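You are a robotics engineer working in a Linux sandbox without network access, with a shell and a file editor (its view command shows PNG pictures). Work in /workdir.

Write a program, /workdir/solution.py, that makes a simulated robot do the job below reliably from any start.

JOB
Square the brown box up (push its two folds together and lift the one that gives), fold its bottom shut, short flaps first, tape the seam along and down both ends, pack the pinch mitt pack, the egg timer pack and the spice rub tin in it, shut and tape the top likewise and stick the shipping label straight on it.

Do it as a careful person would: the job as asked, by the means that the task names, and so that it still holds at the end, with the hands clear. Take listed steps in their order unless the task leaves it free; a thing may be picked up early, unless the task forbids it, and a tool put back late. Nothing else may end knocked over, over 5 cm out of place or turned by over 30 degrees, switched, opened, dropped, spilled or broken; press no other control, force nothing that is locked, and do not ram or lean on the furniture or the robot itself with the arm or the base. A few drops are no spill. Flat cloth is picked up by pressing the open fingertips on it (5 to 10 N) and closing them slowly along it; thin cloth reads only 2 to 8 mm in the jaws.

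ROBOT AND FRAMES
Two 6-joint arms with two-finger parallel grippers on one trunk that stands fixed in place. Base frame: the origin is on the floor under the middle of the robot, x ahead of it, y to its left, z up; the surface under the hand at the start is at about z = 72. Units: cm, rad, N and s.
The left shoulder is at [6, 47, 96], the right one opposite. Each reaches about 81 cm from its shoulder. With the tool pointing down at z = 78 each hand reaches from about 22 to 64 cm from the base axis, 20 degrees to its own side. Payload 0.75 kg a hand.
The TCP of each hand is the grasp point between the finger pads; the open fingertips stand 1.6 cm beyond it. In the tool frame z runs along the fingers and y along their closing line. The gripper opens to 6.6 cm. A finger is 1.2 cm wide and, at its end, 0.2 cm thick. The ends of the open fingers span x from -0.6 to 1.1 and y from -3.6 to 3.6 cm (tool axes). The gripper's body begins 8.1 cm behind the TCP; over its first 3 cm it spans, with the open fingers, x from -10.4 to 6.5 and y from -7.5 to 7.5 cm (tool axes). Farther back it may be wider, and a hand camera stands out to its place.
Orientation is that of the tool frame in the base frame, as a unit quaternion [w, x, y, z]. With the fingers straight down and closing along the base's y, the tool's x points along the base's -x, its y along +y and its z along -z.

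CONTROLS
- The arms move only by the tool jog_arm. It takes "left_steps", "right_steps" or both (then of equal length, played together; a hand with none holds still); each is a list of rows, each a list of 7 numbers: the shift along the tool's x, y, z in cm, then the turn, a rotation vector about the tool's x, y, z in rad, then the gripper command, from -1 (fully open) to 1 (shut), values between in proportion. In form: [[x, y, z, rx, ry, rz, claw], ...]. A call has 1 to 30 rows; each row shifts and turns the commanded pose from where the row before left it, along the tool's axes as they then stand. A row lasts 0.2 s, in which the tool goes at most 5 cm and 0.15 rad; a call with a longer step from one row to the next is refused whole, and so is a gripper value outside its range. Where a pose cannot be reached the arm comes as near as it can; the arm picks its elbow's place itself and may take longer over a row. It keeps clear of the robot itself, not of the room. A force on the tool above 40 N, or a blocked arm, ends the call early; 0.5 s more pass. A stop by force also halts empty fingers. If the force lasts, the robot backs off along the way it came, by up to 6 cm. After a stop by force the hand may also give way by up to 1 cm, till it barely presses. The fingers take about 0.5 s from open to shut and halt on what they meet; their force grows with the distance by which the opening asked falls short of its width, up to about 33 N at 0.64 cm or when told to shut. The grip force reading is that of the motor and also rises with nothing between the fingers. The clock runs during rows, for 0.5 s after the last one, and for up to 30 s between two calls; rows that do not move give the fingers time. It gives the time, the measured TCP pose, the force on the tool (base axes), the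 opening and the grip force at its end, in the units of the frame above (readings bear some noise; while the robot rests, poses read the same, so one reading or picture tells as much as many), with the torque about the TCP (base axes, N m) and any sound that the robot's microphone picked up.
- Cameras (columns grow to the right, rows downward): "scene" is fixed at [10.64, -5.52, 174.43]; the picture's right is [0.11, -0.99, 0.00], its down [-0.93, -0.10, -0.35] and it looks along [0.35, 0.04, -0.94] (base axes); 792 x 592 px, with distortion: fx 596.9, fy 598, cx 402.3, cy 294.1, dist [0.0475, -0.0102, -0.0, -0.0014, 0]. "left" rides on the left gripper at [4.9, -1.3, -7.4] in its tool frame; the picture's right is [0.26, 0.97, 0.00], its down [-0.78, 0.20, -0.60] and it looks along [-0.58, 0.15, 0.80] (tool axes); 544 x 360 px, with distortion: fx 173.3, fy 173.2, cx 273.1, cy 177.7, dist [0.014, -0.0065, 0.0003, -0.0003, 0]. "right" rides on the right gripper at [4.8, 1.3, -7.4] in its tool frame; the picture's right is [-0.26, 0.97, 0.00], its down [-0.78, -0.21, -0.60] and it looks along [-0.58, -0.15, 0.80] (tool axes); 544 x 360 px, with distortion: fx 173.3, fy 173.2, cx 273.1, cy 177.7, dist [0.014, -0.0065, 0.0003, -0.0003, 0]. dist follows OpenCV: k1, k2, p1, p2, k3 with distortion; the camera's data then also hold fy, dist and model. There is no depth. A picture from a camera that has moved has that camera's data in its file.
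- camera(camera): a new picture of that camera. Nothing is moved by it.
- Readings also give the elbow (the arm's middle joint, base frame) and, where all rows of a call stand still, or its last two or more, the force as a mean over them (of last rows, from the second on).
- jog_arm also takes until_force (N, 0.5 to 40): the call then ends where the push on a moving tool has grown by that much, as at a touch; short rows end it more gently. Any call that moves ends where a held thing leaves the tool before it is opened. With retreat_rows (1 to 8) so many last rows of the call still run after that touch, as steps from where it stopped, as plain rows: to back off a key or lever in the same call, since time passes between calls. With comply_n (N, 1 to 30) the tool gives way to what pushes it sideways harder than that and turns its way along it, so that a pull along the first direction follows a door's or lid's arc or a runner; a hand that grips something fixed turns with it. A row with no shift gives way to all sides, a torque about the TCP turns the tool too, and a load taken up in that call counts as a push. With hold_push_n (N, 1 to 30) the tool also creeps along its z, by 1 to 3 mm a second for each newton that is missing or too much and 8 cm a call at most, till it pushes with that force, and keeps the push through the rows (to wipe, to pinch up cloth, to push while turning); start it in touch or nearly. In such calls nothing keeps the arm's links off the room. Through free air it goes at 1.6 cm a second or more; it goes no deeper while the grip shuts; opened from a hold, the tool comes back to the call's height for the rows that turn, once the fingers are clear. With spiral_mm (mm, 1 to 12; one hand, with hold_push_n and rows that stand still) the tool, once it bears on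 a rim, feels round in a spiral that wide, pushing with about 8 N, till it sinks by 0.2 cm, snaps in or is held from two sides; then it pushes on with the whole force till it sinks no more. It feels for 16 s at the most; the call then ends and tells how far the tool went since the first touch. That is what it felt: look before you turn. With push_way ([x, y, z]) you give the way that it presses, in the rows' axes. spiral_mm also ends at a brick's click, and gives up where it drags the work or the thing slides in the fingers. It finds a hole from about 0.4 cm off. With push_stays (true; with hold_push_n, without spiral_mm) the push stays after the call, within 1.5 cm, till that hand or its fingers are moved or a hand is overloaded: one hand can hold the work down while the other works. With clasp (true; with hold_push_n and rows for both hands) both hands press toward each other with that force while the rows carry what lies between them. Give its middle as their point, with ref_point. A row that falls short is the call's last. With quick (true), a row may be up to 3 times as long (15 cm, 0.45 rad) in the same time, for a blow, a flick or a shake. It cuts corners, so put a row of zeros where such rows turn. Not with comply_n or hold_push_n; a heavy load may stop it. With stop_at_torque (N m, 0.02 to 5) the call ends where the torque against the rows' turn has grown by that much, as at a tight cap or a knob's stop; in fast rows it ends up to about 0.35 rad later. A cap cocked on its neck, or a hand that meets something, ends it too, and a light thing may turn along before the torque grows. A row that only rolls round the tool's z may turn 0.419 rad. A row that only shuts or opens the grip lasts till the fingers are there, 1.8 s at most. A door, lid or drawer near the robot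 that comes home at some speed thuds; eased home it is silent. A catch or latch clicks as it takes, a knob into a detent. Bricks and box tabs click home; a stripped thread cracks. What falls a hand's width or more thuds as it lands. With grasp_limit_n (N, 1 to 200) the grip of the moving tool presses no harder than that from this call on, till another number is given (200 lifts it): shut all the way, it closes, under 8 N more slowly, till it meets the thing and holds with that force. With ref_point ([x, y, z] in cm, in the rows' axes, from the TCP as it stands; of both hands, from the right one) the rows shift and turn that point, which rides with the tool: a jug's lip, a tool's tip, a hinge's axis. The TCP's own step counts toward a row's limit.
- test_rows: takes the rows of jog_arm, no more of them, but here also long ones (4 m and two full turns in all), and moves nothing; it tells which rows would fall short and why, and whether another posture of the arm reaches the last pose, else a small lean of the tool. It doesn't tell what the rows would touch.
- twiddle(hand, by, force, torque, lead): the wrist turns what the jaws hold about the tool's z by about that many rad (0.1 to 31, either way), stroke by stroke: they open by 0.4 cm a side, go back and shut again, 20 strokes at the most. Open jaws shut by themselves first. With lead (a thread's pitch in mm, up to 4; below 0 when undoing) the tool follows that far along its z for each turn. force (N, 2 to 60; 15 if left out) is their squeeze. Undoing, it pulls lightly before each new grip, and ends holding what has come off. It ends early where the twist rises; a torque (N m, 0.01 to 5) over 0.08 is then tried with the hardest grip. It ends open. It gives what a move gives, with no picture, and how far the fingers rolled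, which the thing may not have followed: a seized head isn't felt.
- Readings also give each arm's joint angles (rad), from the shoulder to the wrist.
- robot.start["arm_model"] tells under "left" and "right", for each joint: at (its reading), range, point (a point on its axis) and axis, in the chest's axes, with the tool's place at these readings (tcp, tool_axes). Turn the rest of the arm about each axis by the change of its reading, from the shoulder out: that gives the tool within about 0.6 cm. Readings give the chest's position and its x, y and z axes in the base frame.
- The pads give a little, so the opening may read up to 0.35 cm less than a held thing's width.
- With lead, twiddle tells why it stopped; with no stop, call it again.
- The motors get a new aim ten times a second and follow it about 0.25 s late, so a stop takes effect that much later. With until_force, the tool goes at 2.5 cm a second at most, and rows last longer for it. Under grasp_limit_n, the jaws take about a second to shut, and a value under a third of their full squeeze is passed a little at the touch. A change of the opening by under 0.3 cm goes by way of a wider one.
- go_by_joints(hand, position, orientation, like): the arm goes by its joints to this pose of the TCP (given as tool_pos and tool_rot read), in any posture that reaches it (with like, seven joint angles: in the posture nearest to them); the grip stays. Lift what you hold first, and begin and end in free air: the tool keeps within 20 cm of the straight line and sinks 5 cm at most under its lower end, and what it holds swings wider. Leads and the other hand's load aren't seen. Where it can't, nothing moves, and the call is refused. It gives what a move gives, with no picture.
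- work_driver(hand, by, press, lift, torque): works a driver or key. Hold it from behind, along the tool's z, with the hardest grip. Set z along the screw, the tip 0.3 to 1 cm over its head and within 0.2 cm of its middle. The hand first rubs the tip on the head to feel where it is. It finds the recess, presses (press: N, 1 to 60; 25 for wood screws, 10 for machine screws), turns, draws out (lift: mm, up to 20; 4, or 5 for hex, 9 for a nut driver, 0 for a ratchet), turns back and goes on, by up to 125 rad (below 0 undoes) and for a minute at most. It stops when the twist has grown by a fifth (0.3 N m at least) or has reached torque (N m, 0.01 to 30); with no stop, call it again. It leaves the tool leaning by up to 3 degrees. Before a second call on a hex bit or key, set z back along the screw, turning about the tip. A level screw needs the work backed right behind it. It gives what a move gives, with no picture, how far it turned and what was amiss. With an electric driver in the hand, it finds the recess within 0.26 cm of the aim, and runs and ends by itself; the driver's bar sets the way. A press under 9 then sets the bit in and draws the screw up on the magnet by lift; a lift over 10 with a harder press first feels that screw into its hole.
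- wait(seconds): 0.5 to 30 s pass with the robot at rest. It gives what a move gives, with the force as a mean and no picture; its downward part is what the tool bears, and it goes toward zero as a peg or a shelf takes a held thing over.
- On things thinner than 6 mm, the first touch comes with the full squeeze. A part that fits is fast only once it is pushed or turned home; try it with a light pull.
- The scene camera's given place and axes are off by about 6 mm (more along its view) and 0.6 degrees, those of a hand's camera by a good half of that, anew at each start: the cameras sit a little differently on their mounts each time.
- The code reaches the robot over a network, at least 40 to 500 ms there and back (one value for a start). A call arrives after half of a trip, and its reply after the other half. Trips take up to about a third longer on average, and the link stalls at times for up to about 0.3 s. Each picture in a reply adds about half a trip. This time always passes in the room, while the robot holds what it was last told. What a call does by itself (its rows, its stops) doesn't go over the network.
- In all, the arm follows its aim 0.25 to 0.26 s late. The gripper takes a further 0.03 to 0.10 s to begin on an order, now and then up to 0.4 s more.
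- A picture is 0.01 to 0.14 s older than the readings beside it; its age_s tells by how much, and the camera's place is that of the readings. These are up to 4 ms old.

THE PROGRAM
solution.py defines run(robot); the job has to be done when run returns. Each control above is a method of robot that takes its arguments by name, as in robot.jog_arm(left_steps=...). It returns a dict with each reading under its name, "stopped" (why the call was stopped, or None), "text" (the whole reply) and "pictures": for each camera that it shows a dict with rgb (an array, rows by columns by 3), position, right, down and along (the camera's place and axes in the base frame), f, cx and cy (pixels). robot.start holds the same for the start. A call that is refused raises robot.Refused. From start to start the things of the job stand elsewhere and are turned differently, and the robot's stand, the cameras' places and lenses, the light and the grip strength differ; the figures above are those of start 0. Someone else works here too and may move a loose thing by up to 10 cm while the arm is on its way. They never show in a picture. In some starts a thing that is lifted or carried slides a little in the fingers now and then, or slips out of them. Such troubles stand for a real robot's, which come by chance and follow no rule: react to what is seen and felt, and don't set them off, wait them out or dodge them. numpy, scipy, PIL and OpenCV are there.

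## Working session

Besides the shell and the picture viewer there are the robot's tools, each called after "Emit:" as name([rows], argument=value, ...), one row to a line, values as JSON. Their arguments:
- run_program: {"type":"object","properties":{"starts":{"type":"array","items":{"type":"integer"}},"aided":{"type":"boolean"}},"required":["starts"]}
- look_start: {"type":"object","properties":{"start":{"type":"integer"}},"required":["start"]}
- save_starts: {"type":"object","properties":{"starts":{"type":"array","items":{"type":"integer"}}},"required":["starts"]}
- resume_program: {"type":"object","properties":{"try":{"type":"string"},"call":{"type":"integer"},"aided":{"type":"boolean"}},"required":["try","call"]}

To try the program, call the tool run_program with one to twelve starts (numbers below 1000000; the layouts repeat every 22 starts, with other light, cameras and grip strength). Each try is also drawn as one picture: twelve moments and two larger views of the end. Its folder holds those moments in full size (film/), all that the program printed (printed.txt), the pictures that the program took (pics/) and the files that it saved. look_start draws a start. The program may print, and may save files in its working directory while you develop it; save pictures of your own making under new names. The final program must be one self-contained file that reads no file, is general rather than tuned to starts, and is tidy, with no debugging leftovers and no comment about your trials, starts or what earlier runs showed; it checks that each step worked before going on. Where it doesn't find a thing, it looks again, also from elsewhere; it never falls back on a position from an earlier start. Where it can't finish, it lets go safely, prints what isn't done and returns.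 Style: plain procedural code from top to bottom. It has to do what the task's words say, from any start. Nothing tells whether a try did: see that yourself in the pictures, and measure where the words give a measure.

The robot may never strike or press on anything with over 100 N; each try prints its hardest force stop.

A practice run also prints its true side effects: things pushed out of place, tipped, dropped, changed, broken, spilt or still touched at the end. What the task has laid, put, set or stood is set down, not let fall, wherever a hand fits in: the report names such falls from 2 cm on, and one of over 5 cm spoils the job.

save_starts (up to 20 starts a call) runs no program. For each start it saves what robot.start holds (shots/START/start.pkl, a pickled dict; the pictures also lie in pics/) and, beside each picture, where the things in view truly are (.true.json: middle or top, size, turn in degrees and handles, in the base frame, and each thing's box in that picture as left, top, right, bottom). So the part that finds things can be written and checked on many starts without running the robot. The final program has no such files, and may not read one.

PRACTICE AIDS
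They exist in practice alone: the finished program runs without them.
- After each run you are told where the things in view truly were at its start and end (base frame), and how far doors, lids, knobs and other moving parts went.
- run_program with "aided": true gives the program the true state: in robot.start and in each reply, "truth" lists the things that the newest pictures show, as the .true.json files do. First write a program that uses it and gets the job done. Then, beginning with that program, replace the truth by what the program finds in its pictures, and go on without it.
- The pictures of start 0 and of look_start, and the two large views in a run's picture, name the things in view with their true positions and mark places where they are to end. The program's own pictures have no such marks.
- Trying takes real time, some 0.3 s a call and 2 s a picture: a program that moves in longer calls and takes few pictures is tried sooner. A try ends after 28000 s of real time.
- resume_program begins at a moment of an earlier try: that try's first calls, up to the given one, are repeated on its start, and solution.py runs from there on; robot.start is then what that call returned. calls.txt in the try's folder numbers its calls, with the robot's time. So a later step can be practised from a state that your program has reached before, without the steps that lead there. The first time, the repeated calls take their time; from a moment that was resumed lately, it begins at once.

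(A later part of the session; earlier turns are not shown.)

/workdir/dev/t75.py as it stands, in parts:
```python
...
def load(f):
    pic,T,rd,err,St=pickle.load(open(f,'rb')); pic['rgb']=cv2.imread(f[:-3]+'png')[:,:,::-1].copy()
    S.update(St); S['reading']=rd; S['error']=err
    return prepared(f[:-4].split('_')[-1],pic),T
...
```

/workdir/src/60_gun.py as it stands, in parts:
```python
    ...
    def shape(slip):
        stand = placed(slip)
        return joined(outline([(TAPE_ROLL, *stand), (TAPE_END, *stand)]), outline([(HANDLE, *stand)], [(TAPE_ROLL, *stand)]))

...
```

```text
truly, at the end (base frame, cm): brown box middle [41.7, -21.6, 77.2], turned -178.0 degrees; shipping label middle [41.2, -9.8, 82.5], turned -88.0 degrees; brown box front top flap middle [41.5, -17.5, 82.3], turned to 90.1 degrees (shut 90.0, open 0.0); brown box right top flap middle [33.3, -13.7, 81.9], turned to 90.0 degrees (shut 90.0, open 0.0); brown box right wall middle [29.2, -13.8, 77.2], turned to 89.9 degrees (shut 90.0, open 0.0); brown box back top flap middle [41.3, -9.3, 82.3], turned to 90.3 degrees (shut 90.0, open 0.0); prize tray middle [39.9, 23.9, 72.4], turned -144.0 degrees; brown box left top flap middle [49.5, -13.2, 81.9], turned to 90.0 degrees (shut 90.0, open 0.0); red tape gun middle [43.1, -47.3, 74.9], turned -25.0 degrees; brown box back wall middle [41.1, -5.2, 77.2], turned to 90.1 degrees (shut 90.0, open 0.0); brown box left wall middle [53.6, -13.0, 77.2], turned to 89.9 degrees (shut 90.0, open 0.0)
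truly, parts that move: brown box left bottom flap turns from 90 (shut) to 0 (open) degrees: 0 at the start, 0 to 136.6 on the way, 89.7 at the end; brown box front bottom flap turns from 90 (shut) to 0 (open) degrees: 0 at the start, 0 to 90.3 on the way, 90 at the end; brown box back bottom flap turns from 90 (shut) to 0 (open) degrees: 0 at the start, -4.2 to 90.3 on the way, 90 at the end; brown box left wall turns from 90 (shut) to 0 (open) degrees: 2 at the start, 2 to 135 on the way, 89.9 at the end; brown box back wall turns from 90 (shut) to 0 (open) degrees: 178 at the start, 45 to 178 on the way, 90.1 at the end; brown box left top flap turns from 90 (shut) to 0 (open) degrees: 0 at the start, 0 to 136.2 on the way, 90 at the end; brown box front top flap turns from 90 (shut) to 0 (open) degrees: 0 at the start, -2.1 to 90.3 on the way, 90.1 at the end; brown box back top flap turns from 90 (shut) to 0 (open) degrees: 0 at the start, -1.5 to 90.3 on the way, 90.3 at the end
Trouble: a move was stopped: stopped in row 7 (right hand): the held thing left the tool; the commanded pose is now the measured one
The box is packed, taped and labelled.

start 366: the program ran to its end; ended at 1492 s after 680 calls; force stops 0; side effects: none; picture: runs/111_start366/film.png
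truly, at the start (base frame, cm): brown box middle [36.0, -18.6, 72.2], turned -66.0 degrees; pinch mitt pack middle [44.8, 18.9, 74.4], turned 129.0 degrees; brown box inside top [31.9, -20.4, 80.3], turned -66.0 degrees; egg timer pack middle [38.2, 12.7, 74.2], turned 133.0 degrees; spice rub tin middle [31.5, 6.5, 74.4], turned 133.0 degrees; shipping label middle [64.8, 7.6, 79.5], turned -111.0 degrees; prize tray middle [38.2, 12.7, 72.4], turned 133.0 degrees; brown box left wall middle [34.3, -14.9, 72.8], turned to 2.0 degrees (shut 90.0, open 0.0); brown box left top flap middle [42.3, -11.4, 72.8], turned to 0.0 degrees (shut 90.0, open 0.0); brown box front top flap middle [44.3, -14.9, 72.2], turned to 0.0 degrees (shut 90.0, open 0.0); brown box left bottom flap middle [26.4, -18.5, 72.8], turned to 0.0 degrees (shut 90.0, open 0.0); brown box front bottom flap middle [27.6, -22.3, 72.2], turned to 0.0 degrees (shut 90.0, open 0.0); brown box back wall middle [42.5, -33.2, 73.1], turned to 178.0 degrees (shut 90.0, open 0.0); brown box back top flap middle [50.8, -29.5, 73.1], turned to 0.0 degrees (shut 90.0, open 0.0); brown box back bottom flap middle [34.2, -36.9, 73.1], turned to 0.0 degrees (shut 90.0, open 0.0); brown box right wall middle [44.1, -36.9, 72.5], turned to 2.0 degrees (shut 90.0, open 0.0)
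truly, at the end (base frame, cm): brown box middle [41.7, -22.5, 77.2], turned -177.0 degrees; shipping label middle [41.7, -17.7, 82.5], turned -87.0 degrees; brown box front top flap middle [41.5, -18.5, 82.3], turned to 90.3 degrees (shut 90.0, open 0.0); brown box right top flap middle [33.2, -14.8, 81.9], turned to 90.0 degrees (shut 90.0, open 0.0); brown box right wall middle [29.1, -14.9, 77.2], turned to 89.8 degrees (shut 90.0, open 0.0); brown box back top flap middle [41.1, -10.3, 82.3], turned to 90.1 degrees (shut 90.0, open 0.0); brown box left top flap middle [49.4, -14.0, 81.9], turned to 90.0 degrees (shut 90.0, open 0.0); brown box front bottom flap middle [41.5, -18.5, 72.2], turned to 90.0 degrees (shut 90.0, open 0.0); prize tray middle [38.2, 12.6, 72.4], turned 133.0 degrees; red tape gun middle [36.5, -61.8, 74.9], turned 14.0 degrees; brown box left wall middle [53.5, -13.8, 77.2], turned to 89.8 degrees (shut 90.0, open 0.0)
truly, parts that move: brown box left wall turns from 90 (shut) to 0 (open) degrees: 2 at the start, 2 to 135 on the way, 89.8 at the end; brown box left top flap turns from 90 (shut) to 0 (open) degrees: 0 at the start, 0 to 136.7 on the way, 90 at the end; brown box front top flap turns from 90 (shut) to 0 (open) degrees: 0 at the start, -0.9 to 90.3 on the way, 90.3 at the end; brown box left bottom flap turns from 90 (shut) to 0 (open) degrees: 0 at the start, 0 to 136.8 on the way, 89.7 at the end; brown box front bottom flap turns from 90 (shut) to 0 (open) degrees: 0 at the start, 0 to 90.3 on the way, 90 at the end; brown box back wall turns from 90 (shut) to 0 (open) degrees: 178 at the start, 45 to 178 on the way, 90.2 at the end; brown box back top flap turns from 90 (shut) to 0 (open) degrees: 0 at the start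, -1.9 to 90.3 on the way, 90.1 at the end; brown box back bottom flap turns from 90 (shut) to 0 (open) degrees: 0 at the start, -7.7 to 90.3 on the way, 90 at the end
Trouble: the egg timer pack has been moved
The box is packed, taped and labelled.

start 370: the program ran to its end; ended at 1495 s after 699 calls; force stops 0; side effects: none; picture: runs/111_start370/film.png
truly, at the start (base frame, cm): brown box middle [44.0, -8.6, 72.2], turned -90.0 degrees; pinch mitt pack middle [47.0, 29.0, 74.4], turned 170.0 degrees; brown box inside top [39.6, -8.5, 80.3], turned -90.0 degrees; egg timer pack middle [46.0, 20.1, 74.2], turned 174.0 degrees; spice rub tin middle [45.0, 10.9, 74.4], turned 174.0 degrees; shipping label middle [62.2, 25.9, 79.5], turned -85.0 degrees; prize tray middle [46.0, 20.1, 72.4], turned 174.0 degrees; label feeder middle [64.8, 26.1, 75.7], turned -85.0 degrees; brown box left bottom flap middle [35.3, -4.5, 72.8], turned to 0.0 degrees (shut 90.0, open 0.0); brown box front bottom flap middle [34.9, -8.5, 72.2], turned to 0.0 degrees (shut 90.0, open 0.0); brown box left wall middle [44.1, -4.6, 72.8], turned to 2.0 degrees (shut 90.0, open 0.0); brown box back bottom flap middle [34.8, -24.5, 73.1], turned to 0.0 degrees (shut 90.0, open 0.0); brown box back wall middle [43.9, -24.6, 73.1], turned to 178.0 degrees (shut 90.0, open 0.0); brown box right bottom flap middle [35.1, -28.5, 72.5], turned to -0.0 degrees (shut 90.0, open 0.0); brown box left top flap middle [52.8, -4.6, 72.8], turned to 0.0 degrees (shut 90.0, open 0.0); brown box front top flap middle [53.2, -8.6, 72.2], turned to 0.0 degrees (shut 90.0, open 0.0)
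truly, at the end (base frame, cm): brown box middle [41.6, -21.7, 77.2], turned -176.0 degrees; shipping label middle [40.3, -9.9, 82.5], turned -86.0 degrees; brown box front top flap middle [41.3, -17.7, 82.3], turned to 90.1 degrees (shut 90.0, open 0.0); brown box right top flap middle [32.9, -14.2, 81.9], turned to 90.0 degrees (shut 90.0, open 0.0); brown box right wall middle [28.8, -14.5, 77.2], turned to 89.9 degrees (shut 90.0, open 0.0); red tape gun middle [43.2, -44.5, 74.9], turned 3.0 degrees; brown box back top flap middle [40.6, -9.5, 82.3], turned to 90.3 degrees (shut 90.0, open 0.0); brown box left top flap middle [49.0, -13.0, 81.9], turned to 90.0 degrees (shut 90.0, open 0.0); prize tray middle [46.0, 20.1, 72.4], turned 174.0 degrees; brown box back wall middle [40.3, -5.4, 77.2], turned to 90.1 degrees (shut 90.0, open 0.0)
truly, parts that move: brown box left bottom flap turns from 90 (shut) to 0 (open) degrees: 0 at the start, 0 to 136.8 on the way, 89.7 at the end; brown box front bottom flap turns from 90 (shut) to 0 (open) degrees: 0 at the start, -0.2 to 90.3 on the way, 90 at the end; brown box left wall turns from 90 (shut) to 0 (open) degrees: 2 at the start, 2 to 135 on the way, 89.9 at the end; brown box back bottom flap turns from 90 (shut) to 0 (open) degrees: 0 at the start, -8.1 to 90.3 on the way, 90 at the end; brown box back wall turns from 90 (shut) to 0 (open) degrees: 178 at the start, 45 to 178 on the way, 90.1 at the end; brown box right bottom flap turns from 90 (shut) to 0 (open) degrees: -0 at the start, -0 to 135.2 on the way, 89.7 at the end; brown box left top flap turns from 90 (shut) to 0 (open) degrees: 0 at the start, 0 to 135.6 on the way, 90 at the end; brown box front top flap turns from 90 (shut) to 0 (open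) degrees: 0 at the start, -1 to 90.3 on the way, 90.1 at the end
Trouble: a move was stopped: stopped in row 7 (left hand): the held thing left the tool; the commanded pose is now the measured one
The box is packed, taped and labelled.

start 371: the program ran to its end; ended at 1424 s after 642 calls; force stops 0; side effects: none; picture: runs/111_start371/film.png
truly, at the start (base frame, cm): brown box middle [41.3, -13.5, 72.2], turned -90.0 degrees; pinch mitt pack middle [43.0, 14.6, 74.4], turned 8.0 degrees; brown box inside top [36.8, -13.5, 80.3], turned -90.0 degrees; egg timer pack middle [41.2, 23.4, 74.2], turned 11.0 degrees; spice rub tin middle [39.4, 32.4, 74.4], turned 11.0 degrees; shipping label middle [64.7, 16.0, 79.5], turned -90.0 degrees; brown box left bottom flap middle [32.6, -9.5, 72.8], turned to 0.0 degrees (shut 90.0, open 0.0); brown box front bottom flap middle [32.2, -13.5, 72.2], turned to 0.0 degrees (shut 90.0, open 0.0); brown box left wall middle [41.3, -9.5, 72.8], turned to 2.0 degrees (shut 90.0, open 0.0); prize tray middle [41.2, 23.4, 72.4], turned 11.0 degrees; brown box left top flap middle [50.0, -9.5, 72.8], turned to 0.0 degrees (shut 90.0, open 0.0); brown box front top flap middle [50.4, -13.5, 72.2], turned to 0.0 degrees (shut 90.0, open 0.0); brown box back bottom flap middle [32.2, -29.5, 73.1], turned to 0.0 degrees (shut 90.0, open 0.0); brown box back wall middle [41.3, -29.5, 73.1], turned to 178.0 degrees (shut 90.0, open 0.0); brown box right bottom flap middle [32.6, -33.5, 72.5], turned to -0.0 degrees (shut 90.0, open 0.0); brown box back top flap middle [50.4, -29.5, 73.1], turned to 0.0 degrees (shut 90.0, open 0.0)
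truly, at the end (base frame, cm): brown box middle [41.8, -21.5, 77.2], turned -174.0 degrees; shipping label middle [40.4, -9.9, 82.5], turned -85.0 degrees; brown box front top flap middle [41.4, -17.5, 82.3], turned to 90.1 degrees (shut 90.0, open 0.0); brown box right top flap middle [32.9, -14.2, 81.9], turned to 90.0 degrees (shut 90.0, open 0.0); brown box right wall middle [28.8, -14.7, 77.2], turned to 89.9 degrees (shut 90.0, open 0.0); brown box back top flap middle [40.5, -9.3, 82.3], turned to 90.3 degrees (shut 90.0, open 0.0); prize tray middle [41.2, 23.4, 72.4], turned 12.0 degrees; red tape gun middle [48.1, -51.1, 74.9], turned -5.0 degrees; brown box back wall middle [40.1, -5.2, 77.2], turned to 90.1 degrees (shut 90.0, open 0.0); brown box left wall middle [53.1, -12.0, 77.2], turned to 89.9 degrees (shut 90.0, open 0.0); brown box back bottom flap middle [40.5, -9.3, 72.2], turned to 90.0 degrees (shut 90.0, open 0.0)
truly, parts that move: brown box left bottom flap turns from 90 (shut) to 0 (open) degrees: 0 at the start, 0 to 136.2 on the way, 89.7 at the end; brown box front bottom flap turns from 90 (shut) to 0 (open) degrees: 0 at the start, 0 to 90.3 on the way, 90 at the end; brown box left wall turns from 90 (shut) to 0 (open) degrees: 2 at the start, 2 to 135 on the way, 89.9 at the end; brown box left top flap turns from 90 (shut) to 0 (open) degrees: 0 at the start, 0 to 136.3 on the way, 90 at the end; brown box front top flap turns from 90 (shut) to 0 (open) degrees: 0 at the start, -1.5 to 90.3 on the way, 90.1 at the end; brown box back bottom flap turns from 90 (shut) to 0 (open) degrees: 0 at the start, -8 to 90.3 on the way, 90 at the end; brown box back wall turns from 90 (shut) to 0 (open) degrees: 178 at the start, 45 to 178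 on the way, 90.1 at the end; brown box right bottom flap turns from 90 (shut) to 0 (open) degrees: -0 at the start, -0 to 135.8 on the way, 89.7 at the end
The box is packed, taped and labelled.

start 372: the program ran to its end; ended at 1694 s after 711 calls; force stops 0; side effects: none; picture: runs/111_start372/film.png
truly, at the start (base frame, cm): brown box middle [28.3, -30.8, 72.2], turned -68.0 degrees; pinch mitt pack middle [36.7, 0.6, 74.4], turned 11.0 degrees; brown box inside top [24.1, -32.5, 80.3], turned -68.0 degrees; egg timer pack middle [34.5, 9.3, 74.2], turned 14.0 degrees; spice rub tin middle [32.2, 18.2, 74.4], turned 14.0 degrees; shipping label middle [53.8, 2.1, 79.5], turned -79.0 degrees; prize tray middle [34.5, 9.3, 72.4], turned 14.0 degrees; brown box left top flap middle [34.9, -23.9, 72.8], turned to 0.0 degrees (shut 90.0, open 0.0); label feeder middle [56.3, 2.6, 75.7], turned -79.0 degrees; brown box front top flap middle [36.8, -27.5, 72.2], turned to 0.0 degrees (shut 90.0, open 0.0); brown box back top flap middle [42.7, -42.3, 73.1], turned to 0.0 degrees (shut 90.0, open 0.0); brown box back wall middle [34.2, -45.7, 73.1], turned to 178.0 degrees (shut 90.0, open 0.0); brown box left wall middle [26.8, -27.1, 72.8], turned to 2.0 degrees (shut 90.0, open 0.0); brown box front bottom flap middle [19.8, -34.2, 72.2], turned to 0.0 degrees (shut 90.0, open 0.0); brown box left bottom flap middle [18.7, -30.3, 72.8], turned to 0.0 degrees (shut 90.0, open 0.0); brown box back bottom flap middle [25.7, -49.1, 73.1], turned to 0.0 degrees (shut 90.0, open 0.0)
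truly, at the end (base frame, cm): brown box middle [41.9, -24.0, 77.2], turned -174.0 degrees; shipping label middle [40.4, -12.3, 82.5], turned -84.0 degrees; brown box front top flap middle [41.5, -19.9, 82.3], turned to 90.1 degrees (shut 90.0, open 0.0); brown box right top flap middle [33.0, -16.6, 81.9], turned to 90.0 degrees (shut 90.0, open 0.0); brown box right wall middle [28.9, -17.1, 77.2], turned to 89.6 degrees (shut 90.0, open 0.0); brown box back top flap middle [40.6, -11.7, 82.3], turned to 90.3 degrees (shut 90.0, open 0.0); brown box left top flap middle [49.1, -15.0, 81.9], turned to 90.0 degrees (shut 90.0, open 0.0); brown box back wall middle [40.2, -7.7, 77.2], turned to 90.4 degrees (shut 90.0, open 0.0); brown box left wall middle [53.2, -14.6, 77.2], turned to 89.6 degrees (shut 90.0, open 0.0); prize tray middle [34.5, 9.3, 72.4], turned 14.0 degrees; red tape gun middle [34.8, -64.6, 74.9], turned 5.0 degrees
truly, parts that move: brown box left top flap turns from 90 (shut) to 0 (open) degrees: 0 at the start, 0 to 136.9 on the way, 90 at the end; brown box front top flap turns from 90 (shut) to 0 (open) degrees: 0 at the start, -2.3 to 90.3 on the way, 90.1 at the end; brown box back top flap turns from 90 (shut) to 0 (open) degrees: 0 at the start, -1.7 to 90.3 on the way, 90.3 at the end; brown box back wall turns from 90 (shut) to 0 (open) degrees: 178 at the start, 45.4 to 178 on the way, 90.4 at the end; brown box left wall turns from 90 (shut) to 0 (open) degrees: 2 at the start, 2 to 134.6 on the way, 89.6 at the end; brown box front bottom flap turns from 90 (shut) to 0 (open) degrees: 0 at the start, 0 to 90.3 on the way, 90 at the end; brown box left bottom flap turns from 90 (shut) to 0 (open) degrees: 0 at the start, 0 to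 136 on the way, 89.7 at the end; brown box back bottom flap turns from 90 (shut) to 0 (open) degrees: 0 at the start, -8.4 to 90.3 on the way, 90 at the end
The box is packed, taped and labelled.

start 373: the program ran to its end; ended at 1742 s after 820 calls; force stops 0; side effects: none; picture: runs/111_start373/film.png
truly, at the start (base frame, cm): brown box middle [44.6, -20.9, 72.2], turned -115.0 degrees; pinch mitt pack middle [42.4, 22.3, 74.4], turned 152.0 degrees; brown box inside top [40.6, -19.0, 80.3], turned -115.0 degrees; egg timer pack middle [38.8, 14.1, 74.2], turned 156.0 degrees; spice rub tin middle [35.0, 5.7, 74.4], turned 156.0 degrees; shipping label middle [64.4, 10.2, 79.5], turned -74.0 degrees; brown box back top flap middle [46.2, -39.2, 73.1], turned to 0.0 degrees (shut 90.0, open 0.0); brown box back wall middle [37.9, -35.4, 73.1], turned to 178.0 degrees (shut 90.0, open 0.0); brown box front top flap middle [52.9, -24.7, 72.2], turned to 0.0 degrees (shut 90.0, open 0.0); brown box left top flap middle [54.2, -20.9, 72.8], turned to 0.0 degrees (shut 90.0, open 0.0); brown box left wall middle [46.3, -17.2, 72.8], turned to 2.0 degrees (shut 90.0, open 0.0); prize tray middle [38.8, 14.1, 72.4], turned 156.0 degrees; brown box back bottom flap middle [29.6, -31.5, 73.1], turned to 0.0 degrees (shut 90.0, open 0.0); brown box front bottom flap middle [36.3, -17.0, 72.2], turned to 0.0 degrees (shut 90.0, open 0.0); brown box left bottom flap middle [38.4, -13.6, 72.8], turned to 0.0 degrees (shut 90.0, open 0.0); brown box right bottom flap middle [28.3, -35.3, 72.5], turned to -0.0 degrees (shut 90.0, open 0.0)
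truly, at the end (base frame, cm): brown box middle [41.4, -23.0, 77.2], turned -175.0 degrees; shipping label middle [40.3, -12.0, 82.5], turned -85.0 degrees; brown box front top flap middle [41.0, -18.9, 82.3], turned to 90.1 degrees (shut 90.0, open 0.0); brown box right top flap middle [32.5, -15.6, 81.9], turned to 90.0 degrees (shut 90.0, open 0.0); brown box right wall middle [28.5, -16.0, 77.2], turned to 89.9 degrees (shut 90.0, open 0.0); brown box back top flap middle [40.2, -10.8, 82.3], turned to 90.3 degrees (shut 90.0, open 0.0); prize tray middle [38.8, 14.1, 72.4], turned 156.0 degrees; brown box back wall middle [39.8, -6.7, 77.2], turned to 90.1 degrees (shut 90.0, open 0.0); red tape gun middle [40.9, -58.9, 74.9], turned -7.0 degrees; brown box back bottom flap middle [40.2, -10.8, 72.2], turned to 90.0 degrees (shut 90.0, open 0.0)
truly, parts that move: brown box back top flap turns from 90 (shut) to 0 (open) degrees: 0 at the start, -0.8 to 90.3 on the way, 90.3 at the end; brown box back wall turns from 90 (shut) to 0 (open) degrees: 178 at the start, 45 to 178 on the way, 90.1 at the end; brown box front top flap turns from 90 (shut) to 0 (open) degrees: 0 at the start, -1.7 to 90.3 on the way, 90.1 at the end; brown box left top flap turns from 90 (shut) to 0 (open) degrees: 0 at the start, 0 to 135.8 on the way, 90 at the end; brown box left wall turns from 90 (shut) to 0 (open) degrees: 2 at the start, 2 to 135 on the way, 89.9 at the end; brown box back bottom flap turns from 90 (shut) to 0 (open) degrees: 0 at the start, -8.5 to 90.3 on the way, 90 at the end; brown box front bottom flap turns from 90 (shut) to 0 (open) degrees: 0 at the start, -0.2 to 90.3 on the way, 90 at the end; brown box left bottom flap turns from 90 (shut) to 0 (open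) degrees: 0 at the start, 0 to 136 on the way, 89.7 at the end
Trouble: the tape has not stuck all the way
Trouble: the egg timer pack has been moved
Trouble: the pinch mitt pack has been moved
The box is packed, taped and labelled.
```

```bash
cd /workdir; cat dev/sheet.py | head -60; python3 dev/sheet.py 111 352 353 357 359 360 362 && cp view/v.png view/a.png && python3 dev/sheet.py 111 364 366 370 371 372 373 && cp view/v.png view/b.png
```

```text
"""sheet.py RUN [starts]: per run: bottom near end, bottom seam, top near end, top seam, label."""
import sys, os, json, glob, cv2, numpy as np
run = sys.argv[1]
dirs = [f'runs/{run}_start{s}' for s in sys.argv[2:]] or sorted(glob.glob(f'runs/{run}_start*'))
rows = []
for d in dirs:
    pics = sorted(glob.glob(d + '/pics/*_right.json'), key=lambda f: int(os.path.basename(f).split('_')[0]))
    cams = [(f, json.load(open(f))) for f in pics]
    near = []
    seq = sorted((os.path.basename(f)[:-5].split('_') for f in glob.glob(d + '/pics/*.json') if 'true' not in f), key=lambda t: int(t[0]))
    names = ''.join(t[1][0] for t in seq)
    index = {os.path.basename(f)[:-5]: i for i, (f, c) in enumerate(cams)}
    for k in range(40, len(seq) - 1):
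        if names[k - 4:k + 1] == 'rlrsr':
            i = index['_'.join(seq[k])]
            p, a = np.array(cams[i][1]['position']), np.array(cams[i][1]['along'])
            if p[0] < 30 and -28 < p[1] < -5 and np.array(cams[i - 2][1]['position'])[1] < -28:
                near.append((p[2] > 98, i))
                if os.environ.get('V'): print(d, seq[k], p.round(), a.round(1))
    tiles = []
    for bottom in (True, False):
        idx = [i for b, i in near if b == bottom]
        for k in (0, 1):
            im = cv2.imread(cams[idx[-1] + k][0][:-4] + 'png')[0:300, 112:432] if idx else np.zeros((300, 320, 3), 'uint8')
            cv2.putText(im, '%s %s x%d' % (d.split('start')[1], 'bottom' if bottom else 'top', len(idx)), (3, 16), 0, .55, (0, 255, 255), 1)
            tiles.append(im)
    last = sorted(glob.glob(d + '/pics/*_[lr]*.png'), key=lambda f: int(os.path.basename(f).split('_')[0]))[-1]
    tiles.append(cv2.imread(last)[0:300, 112:432])
    rows.append(np.hstack(tiles))
im = np.vstack(rows)
s = float(os.environ.get('SC', 0.75))
cv2.imwrite('view/v.png', cv2.resize(im, None, fx=s, fy=s, interpolation=cv2.INTER_AREA))
```

View /workdir/view/a.png

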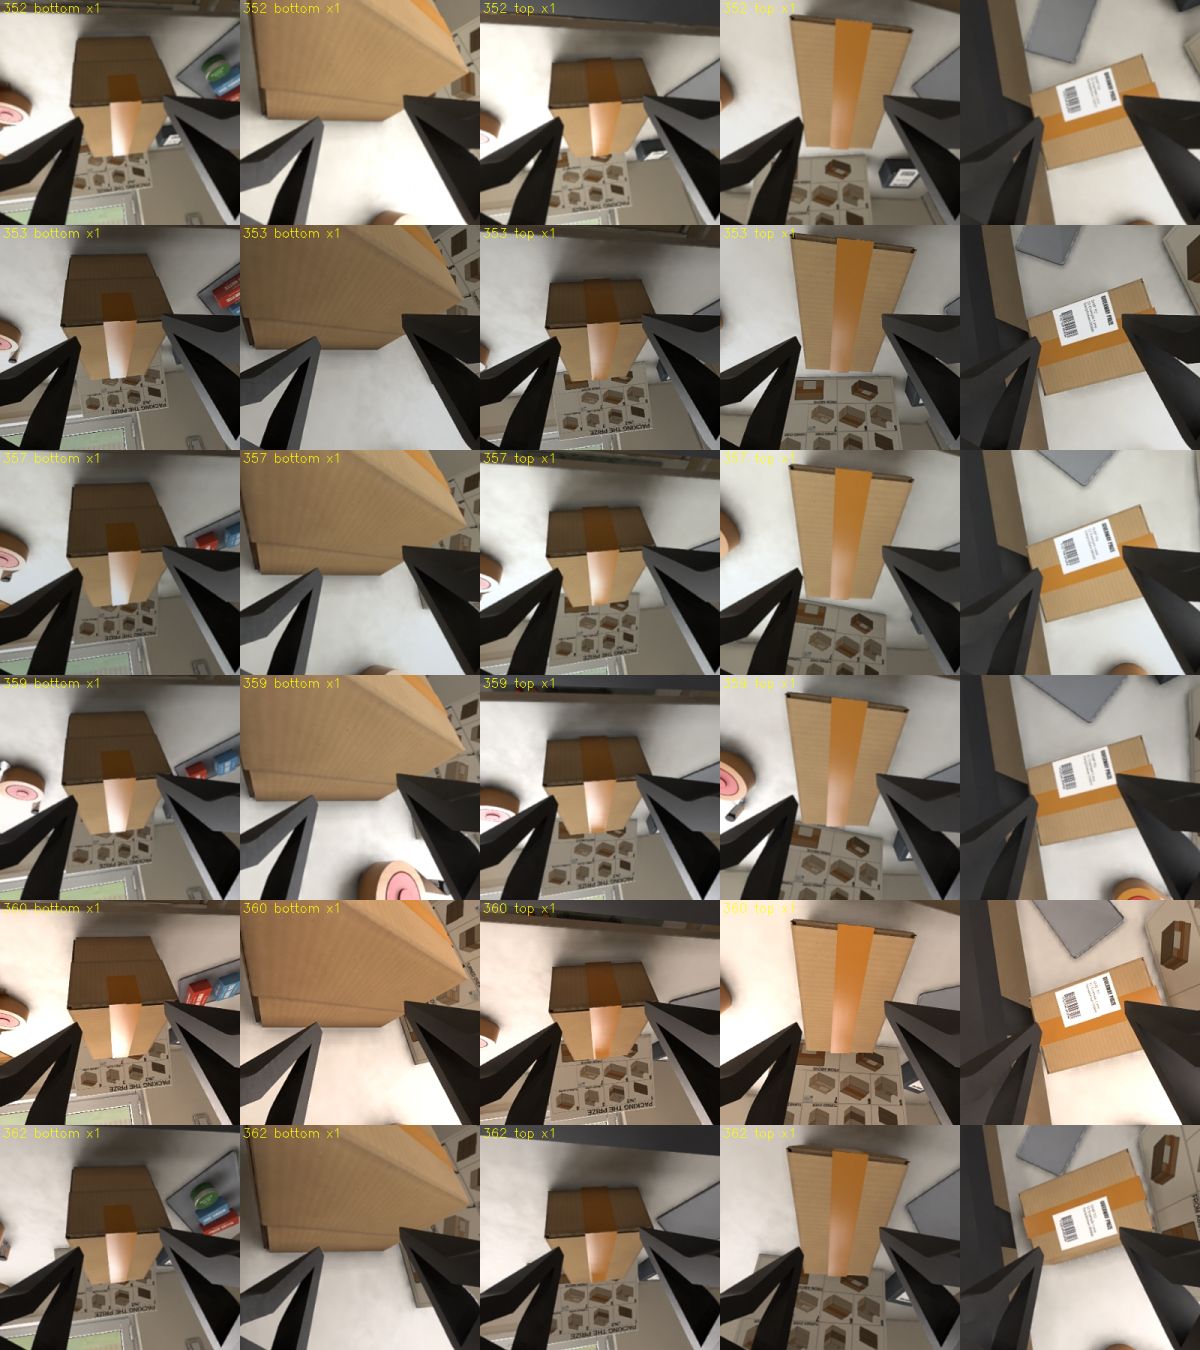

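View /workdir/view/b.png

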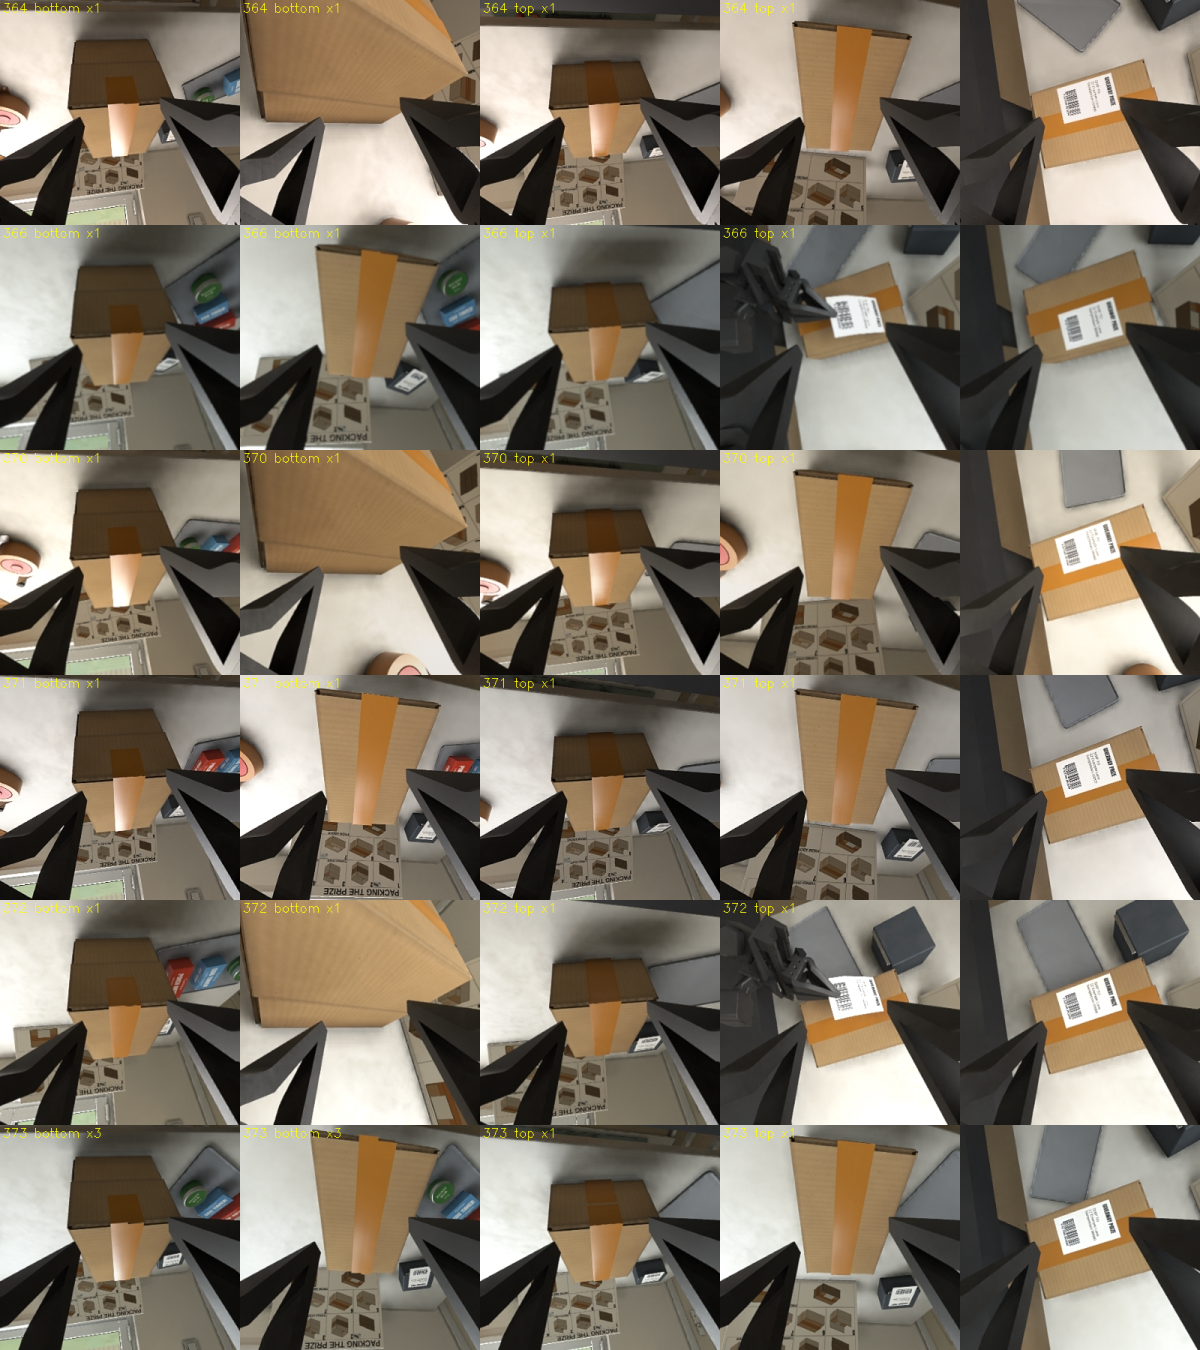

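```bash
cd /workdir && cat dev/t70.py | head -50; ls runs/111_start352/film
```

```text
exec(open('/workdir/dev/load.py').read())
import re
ims=[]
for d in sorted(glob.glob('runs/%s_start*'%sys.argv[1])):
    for n in re.findall(r'peek right (\d+)',open(d+'/log.txt').read()):
        cam,T=shot('%s/%04d_right.pkl'%(d,int(n)))
        top=RIMS[S['stance']]
        num,match=refined([cam],box_shape(S['stance']),CARD,box_numbers(S['box'],90,90),(1,1,0.05,0.03,.01,.01,.01,.01))
        middle,along,across=box_axes(num)
        im=rectify(cam,middle+along*12.4+UP*(top+0.12),across,UP,(-9,9),(-11,1),14)
        cv2.putText(im,'%s %s'%(d.split('start')[1],n),(60,160),0,0.5,(0,0,0)); ims.append(im)
sheet(ims,7)
00_0s.png
01_70s.png
02_159s.png
03_289s.png
04_535s.png
05_684s.png
06_879s.png
07_1019s.png
08_1114s.png
09_1197s.png
10_1382s.png
11_1488s.png
```

View /workdir/runs/111_start373/film.png

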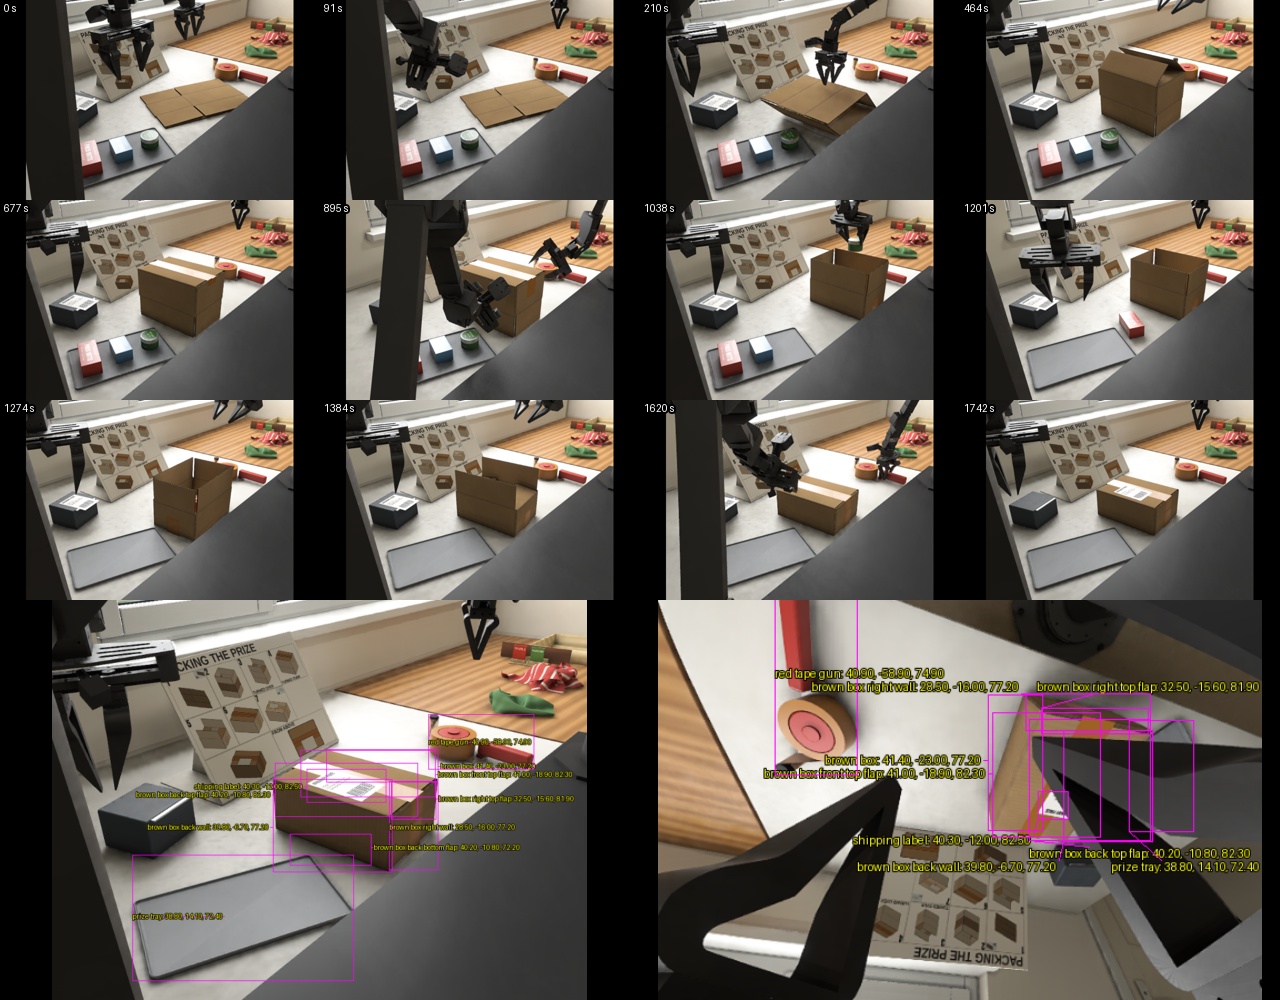

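```bash
cd /workdir && grep -n -B3 -A10 "peek" dev/harness.py | head -60; grep -l peek dev/*.py; cat > dev/contents.py <<'E'
"""contents.py RUN: the last right-camera picture taken over the open box, per try."""
import sys, os, json, glob, cv2, numpy as np
tiles = []
for d in sorted(glob.glob(f'runs/{sys.argv[1]}_start*')):
    pics = sorted(glob.glob(d + '/pics/*_right.json'), key=lambda f: int(os.path.basename(f).split('_')[0]))
    best = None
    for f in pics:
        c = json.load(open(f)); p = np.array(c['position'])
        if 100 < p[2] < 104.5 and 33 < p[0] < 43 and -32 < p[1] < -6:
            im = cv2.imread(f[:-4] + 'png'); part = im[60:260, 200:360].astype(int)
            red = ((part[..., 2] > 1.9 * part[..., 1]) & (part[..., 2] > 1.9 * part[..., 0]) & (part[..., 1] < part[..., 0] * 1.4) & (part[..., 2] > 50)).sum()
            if red > 150: best = im
    im = best[20:260, 150:400].copy() if best is not None else np.zeros((240, 250, 3), 'uint8')
    cv2.putText(im, d.split('start')[1], (3, 16), 0, .55, (0, 255, 255), 1); tiles.append(im)
while len(tiles) % 6: tiles.append(tiles[0] * 0)
cv2.imwrite('view/v.png', np.vstack([np.hstack(tiles[i:i + 6]) for i in range(0, len(tiles), 6)]))
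E
python3 dev/contents.py 111; python3 - <<'E'
import cv2
im=cv2.imread('/workdir/runs/109_start350/film/00_0s.png'); print(im.shape)
h,w=im.shape[:2]
cv2.imwrite('/workdir/view/a.png',cv2.resize(cv2.imread(sorted(__import__('glob').glob('/workdir/runs/109_start350/film/01_*'))[0])[0:int(h*.47),int(w*.57):],None,fx=3,fy=3,interpolation=cv2.INTER_CUBIC))
E
```

```text
63-    T = {n: t for n, t in H['all'].items() if t['call'] > H['n'] - 7}; true = true_place(name, T, place)
64-    deg = lambda p: np.r_[p[:2], np.degrees(p[2])]
65-    note('   saw [%d]' % H['n'], name, deg(place), np.degrees(place[3:]).round() if name == 'box' else '', 'ERR', true is not None and deg(place[:3] - true), V(*scores), hinges(T) if name == 'box' else '')
66:def peek():
67-    middle, along, across = box_axes(S['box']); top = RIMS[S['stance']]
68-    for hand, sign in (('right', 1), ('left', -1)):
69-        def way(o):
70-            out, lat, ang, lean = o
71-            x = rz(np.radians(ang)) @ along * sign
72-            z = leaning(-x, lean)
73-            return [(middle + along * sign * out + across * lat + UP * (top + 5), frame(z, np.cross(z, x)))]
74-        opts = [(out, lat * -SIDE[hand], ang * sign * -SIDE[hand], lean) for out in ((18, 16, 14) if sign > 0 else (13, 11)) for lat in (4, 9) for ang in (20, 45) for lean in (0, -15, 15)]
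75-        try:
76:            o, q = choose(hand, way, opts, (), 6.6); travel(hand, q, 6.6); look(hand); note('   peek', hand, H['n']); park(hand)
77:        except Trouble as e: note('   peek failed', hand, e)
78-def checkpoint(name):
79-    pickle.dump((H['n'], bare(), sorted(S['put back'])), open('cp_%s.pkl' % name, 'wb')); note('CHECKPOINT', name, H['n'])
80-def logged(number, what, step):
81-    def f():
82-        if not S['goes']: checkpoint(str(number))
83-        note('=== %d %s go %d call %d t%.0f cpu %.0f' % (number, what, S['goes'], H['n'], S['reading']['clock'], time.process_time() - H['t0']))
84-        if H.get('troubles', 0) + S['goes'] > PATIENCE: raise KeyboardInterrupt('out of patience')
85-        H['troubles'] = H.get('troubles', 0) + (S['goes'] > 0)
86-        step()
87-    return f
dev/build.py
dev/dry.py
dev/harness.py
dev/t70.py
dev/t71.py
dev/t73.py
(400, 640, 3)
```

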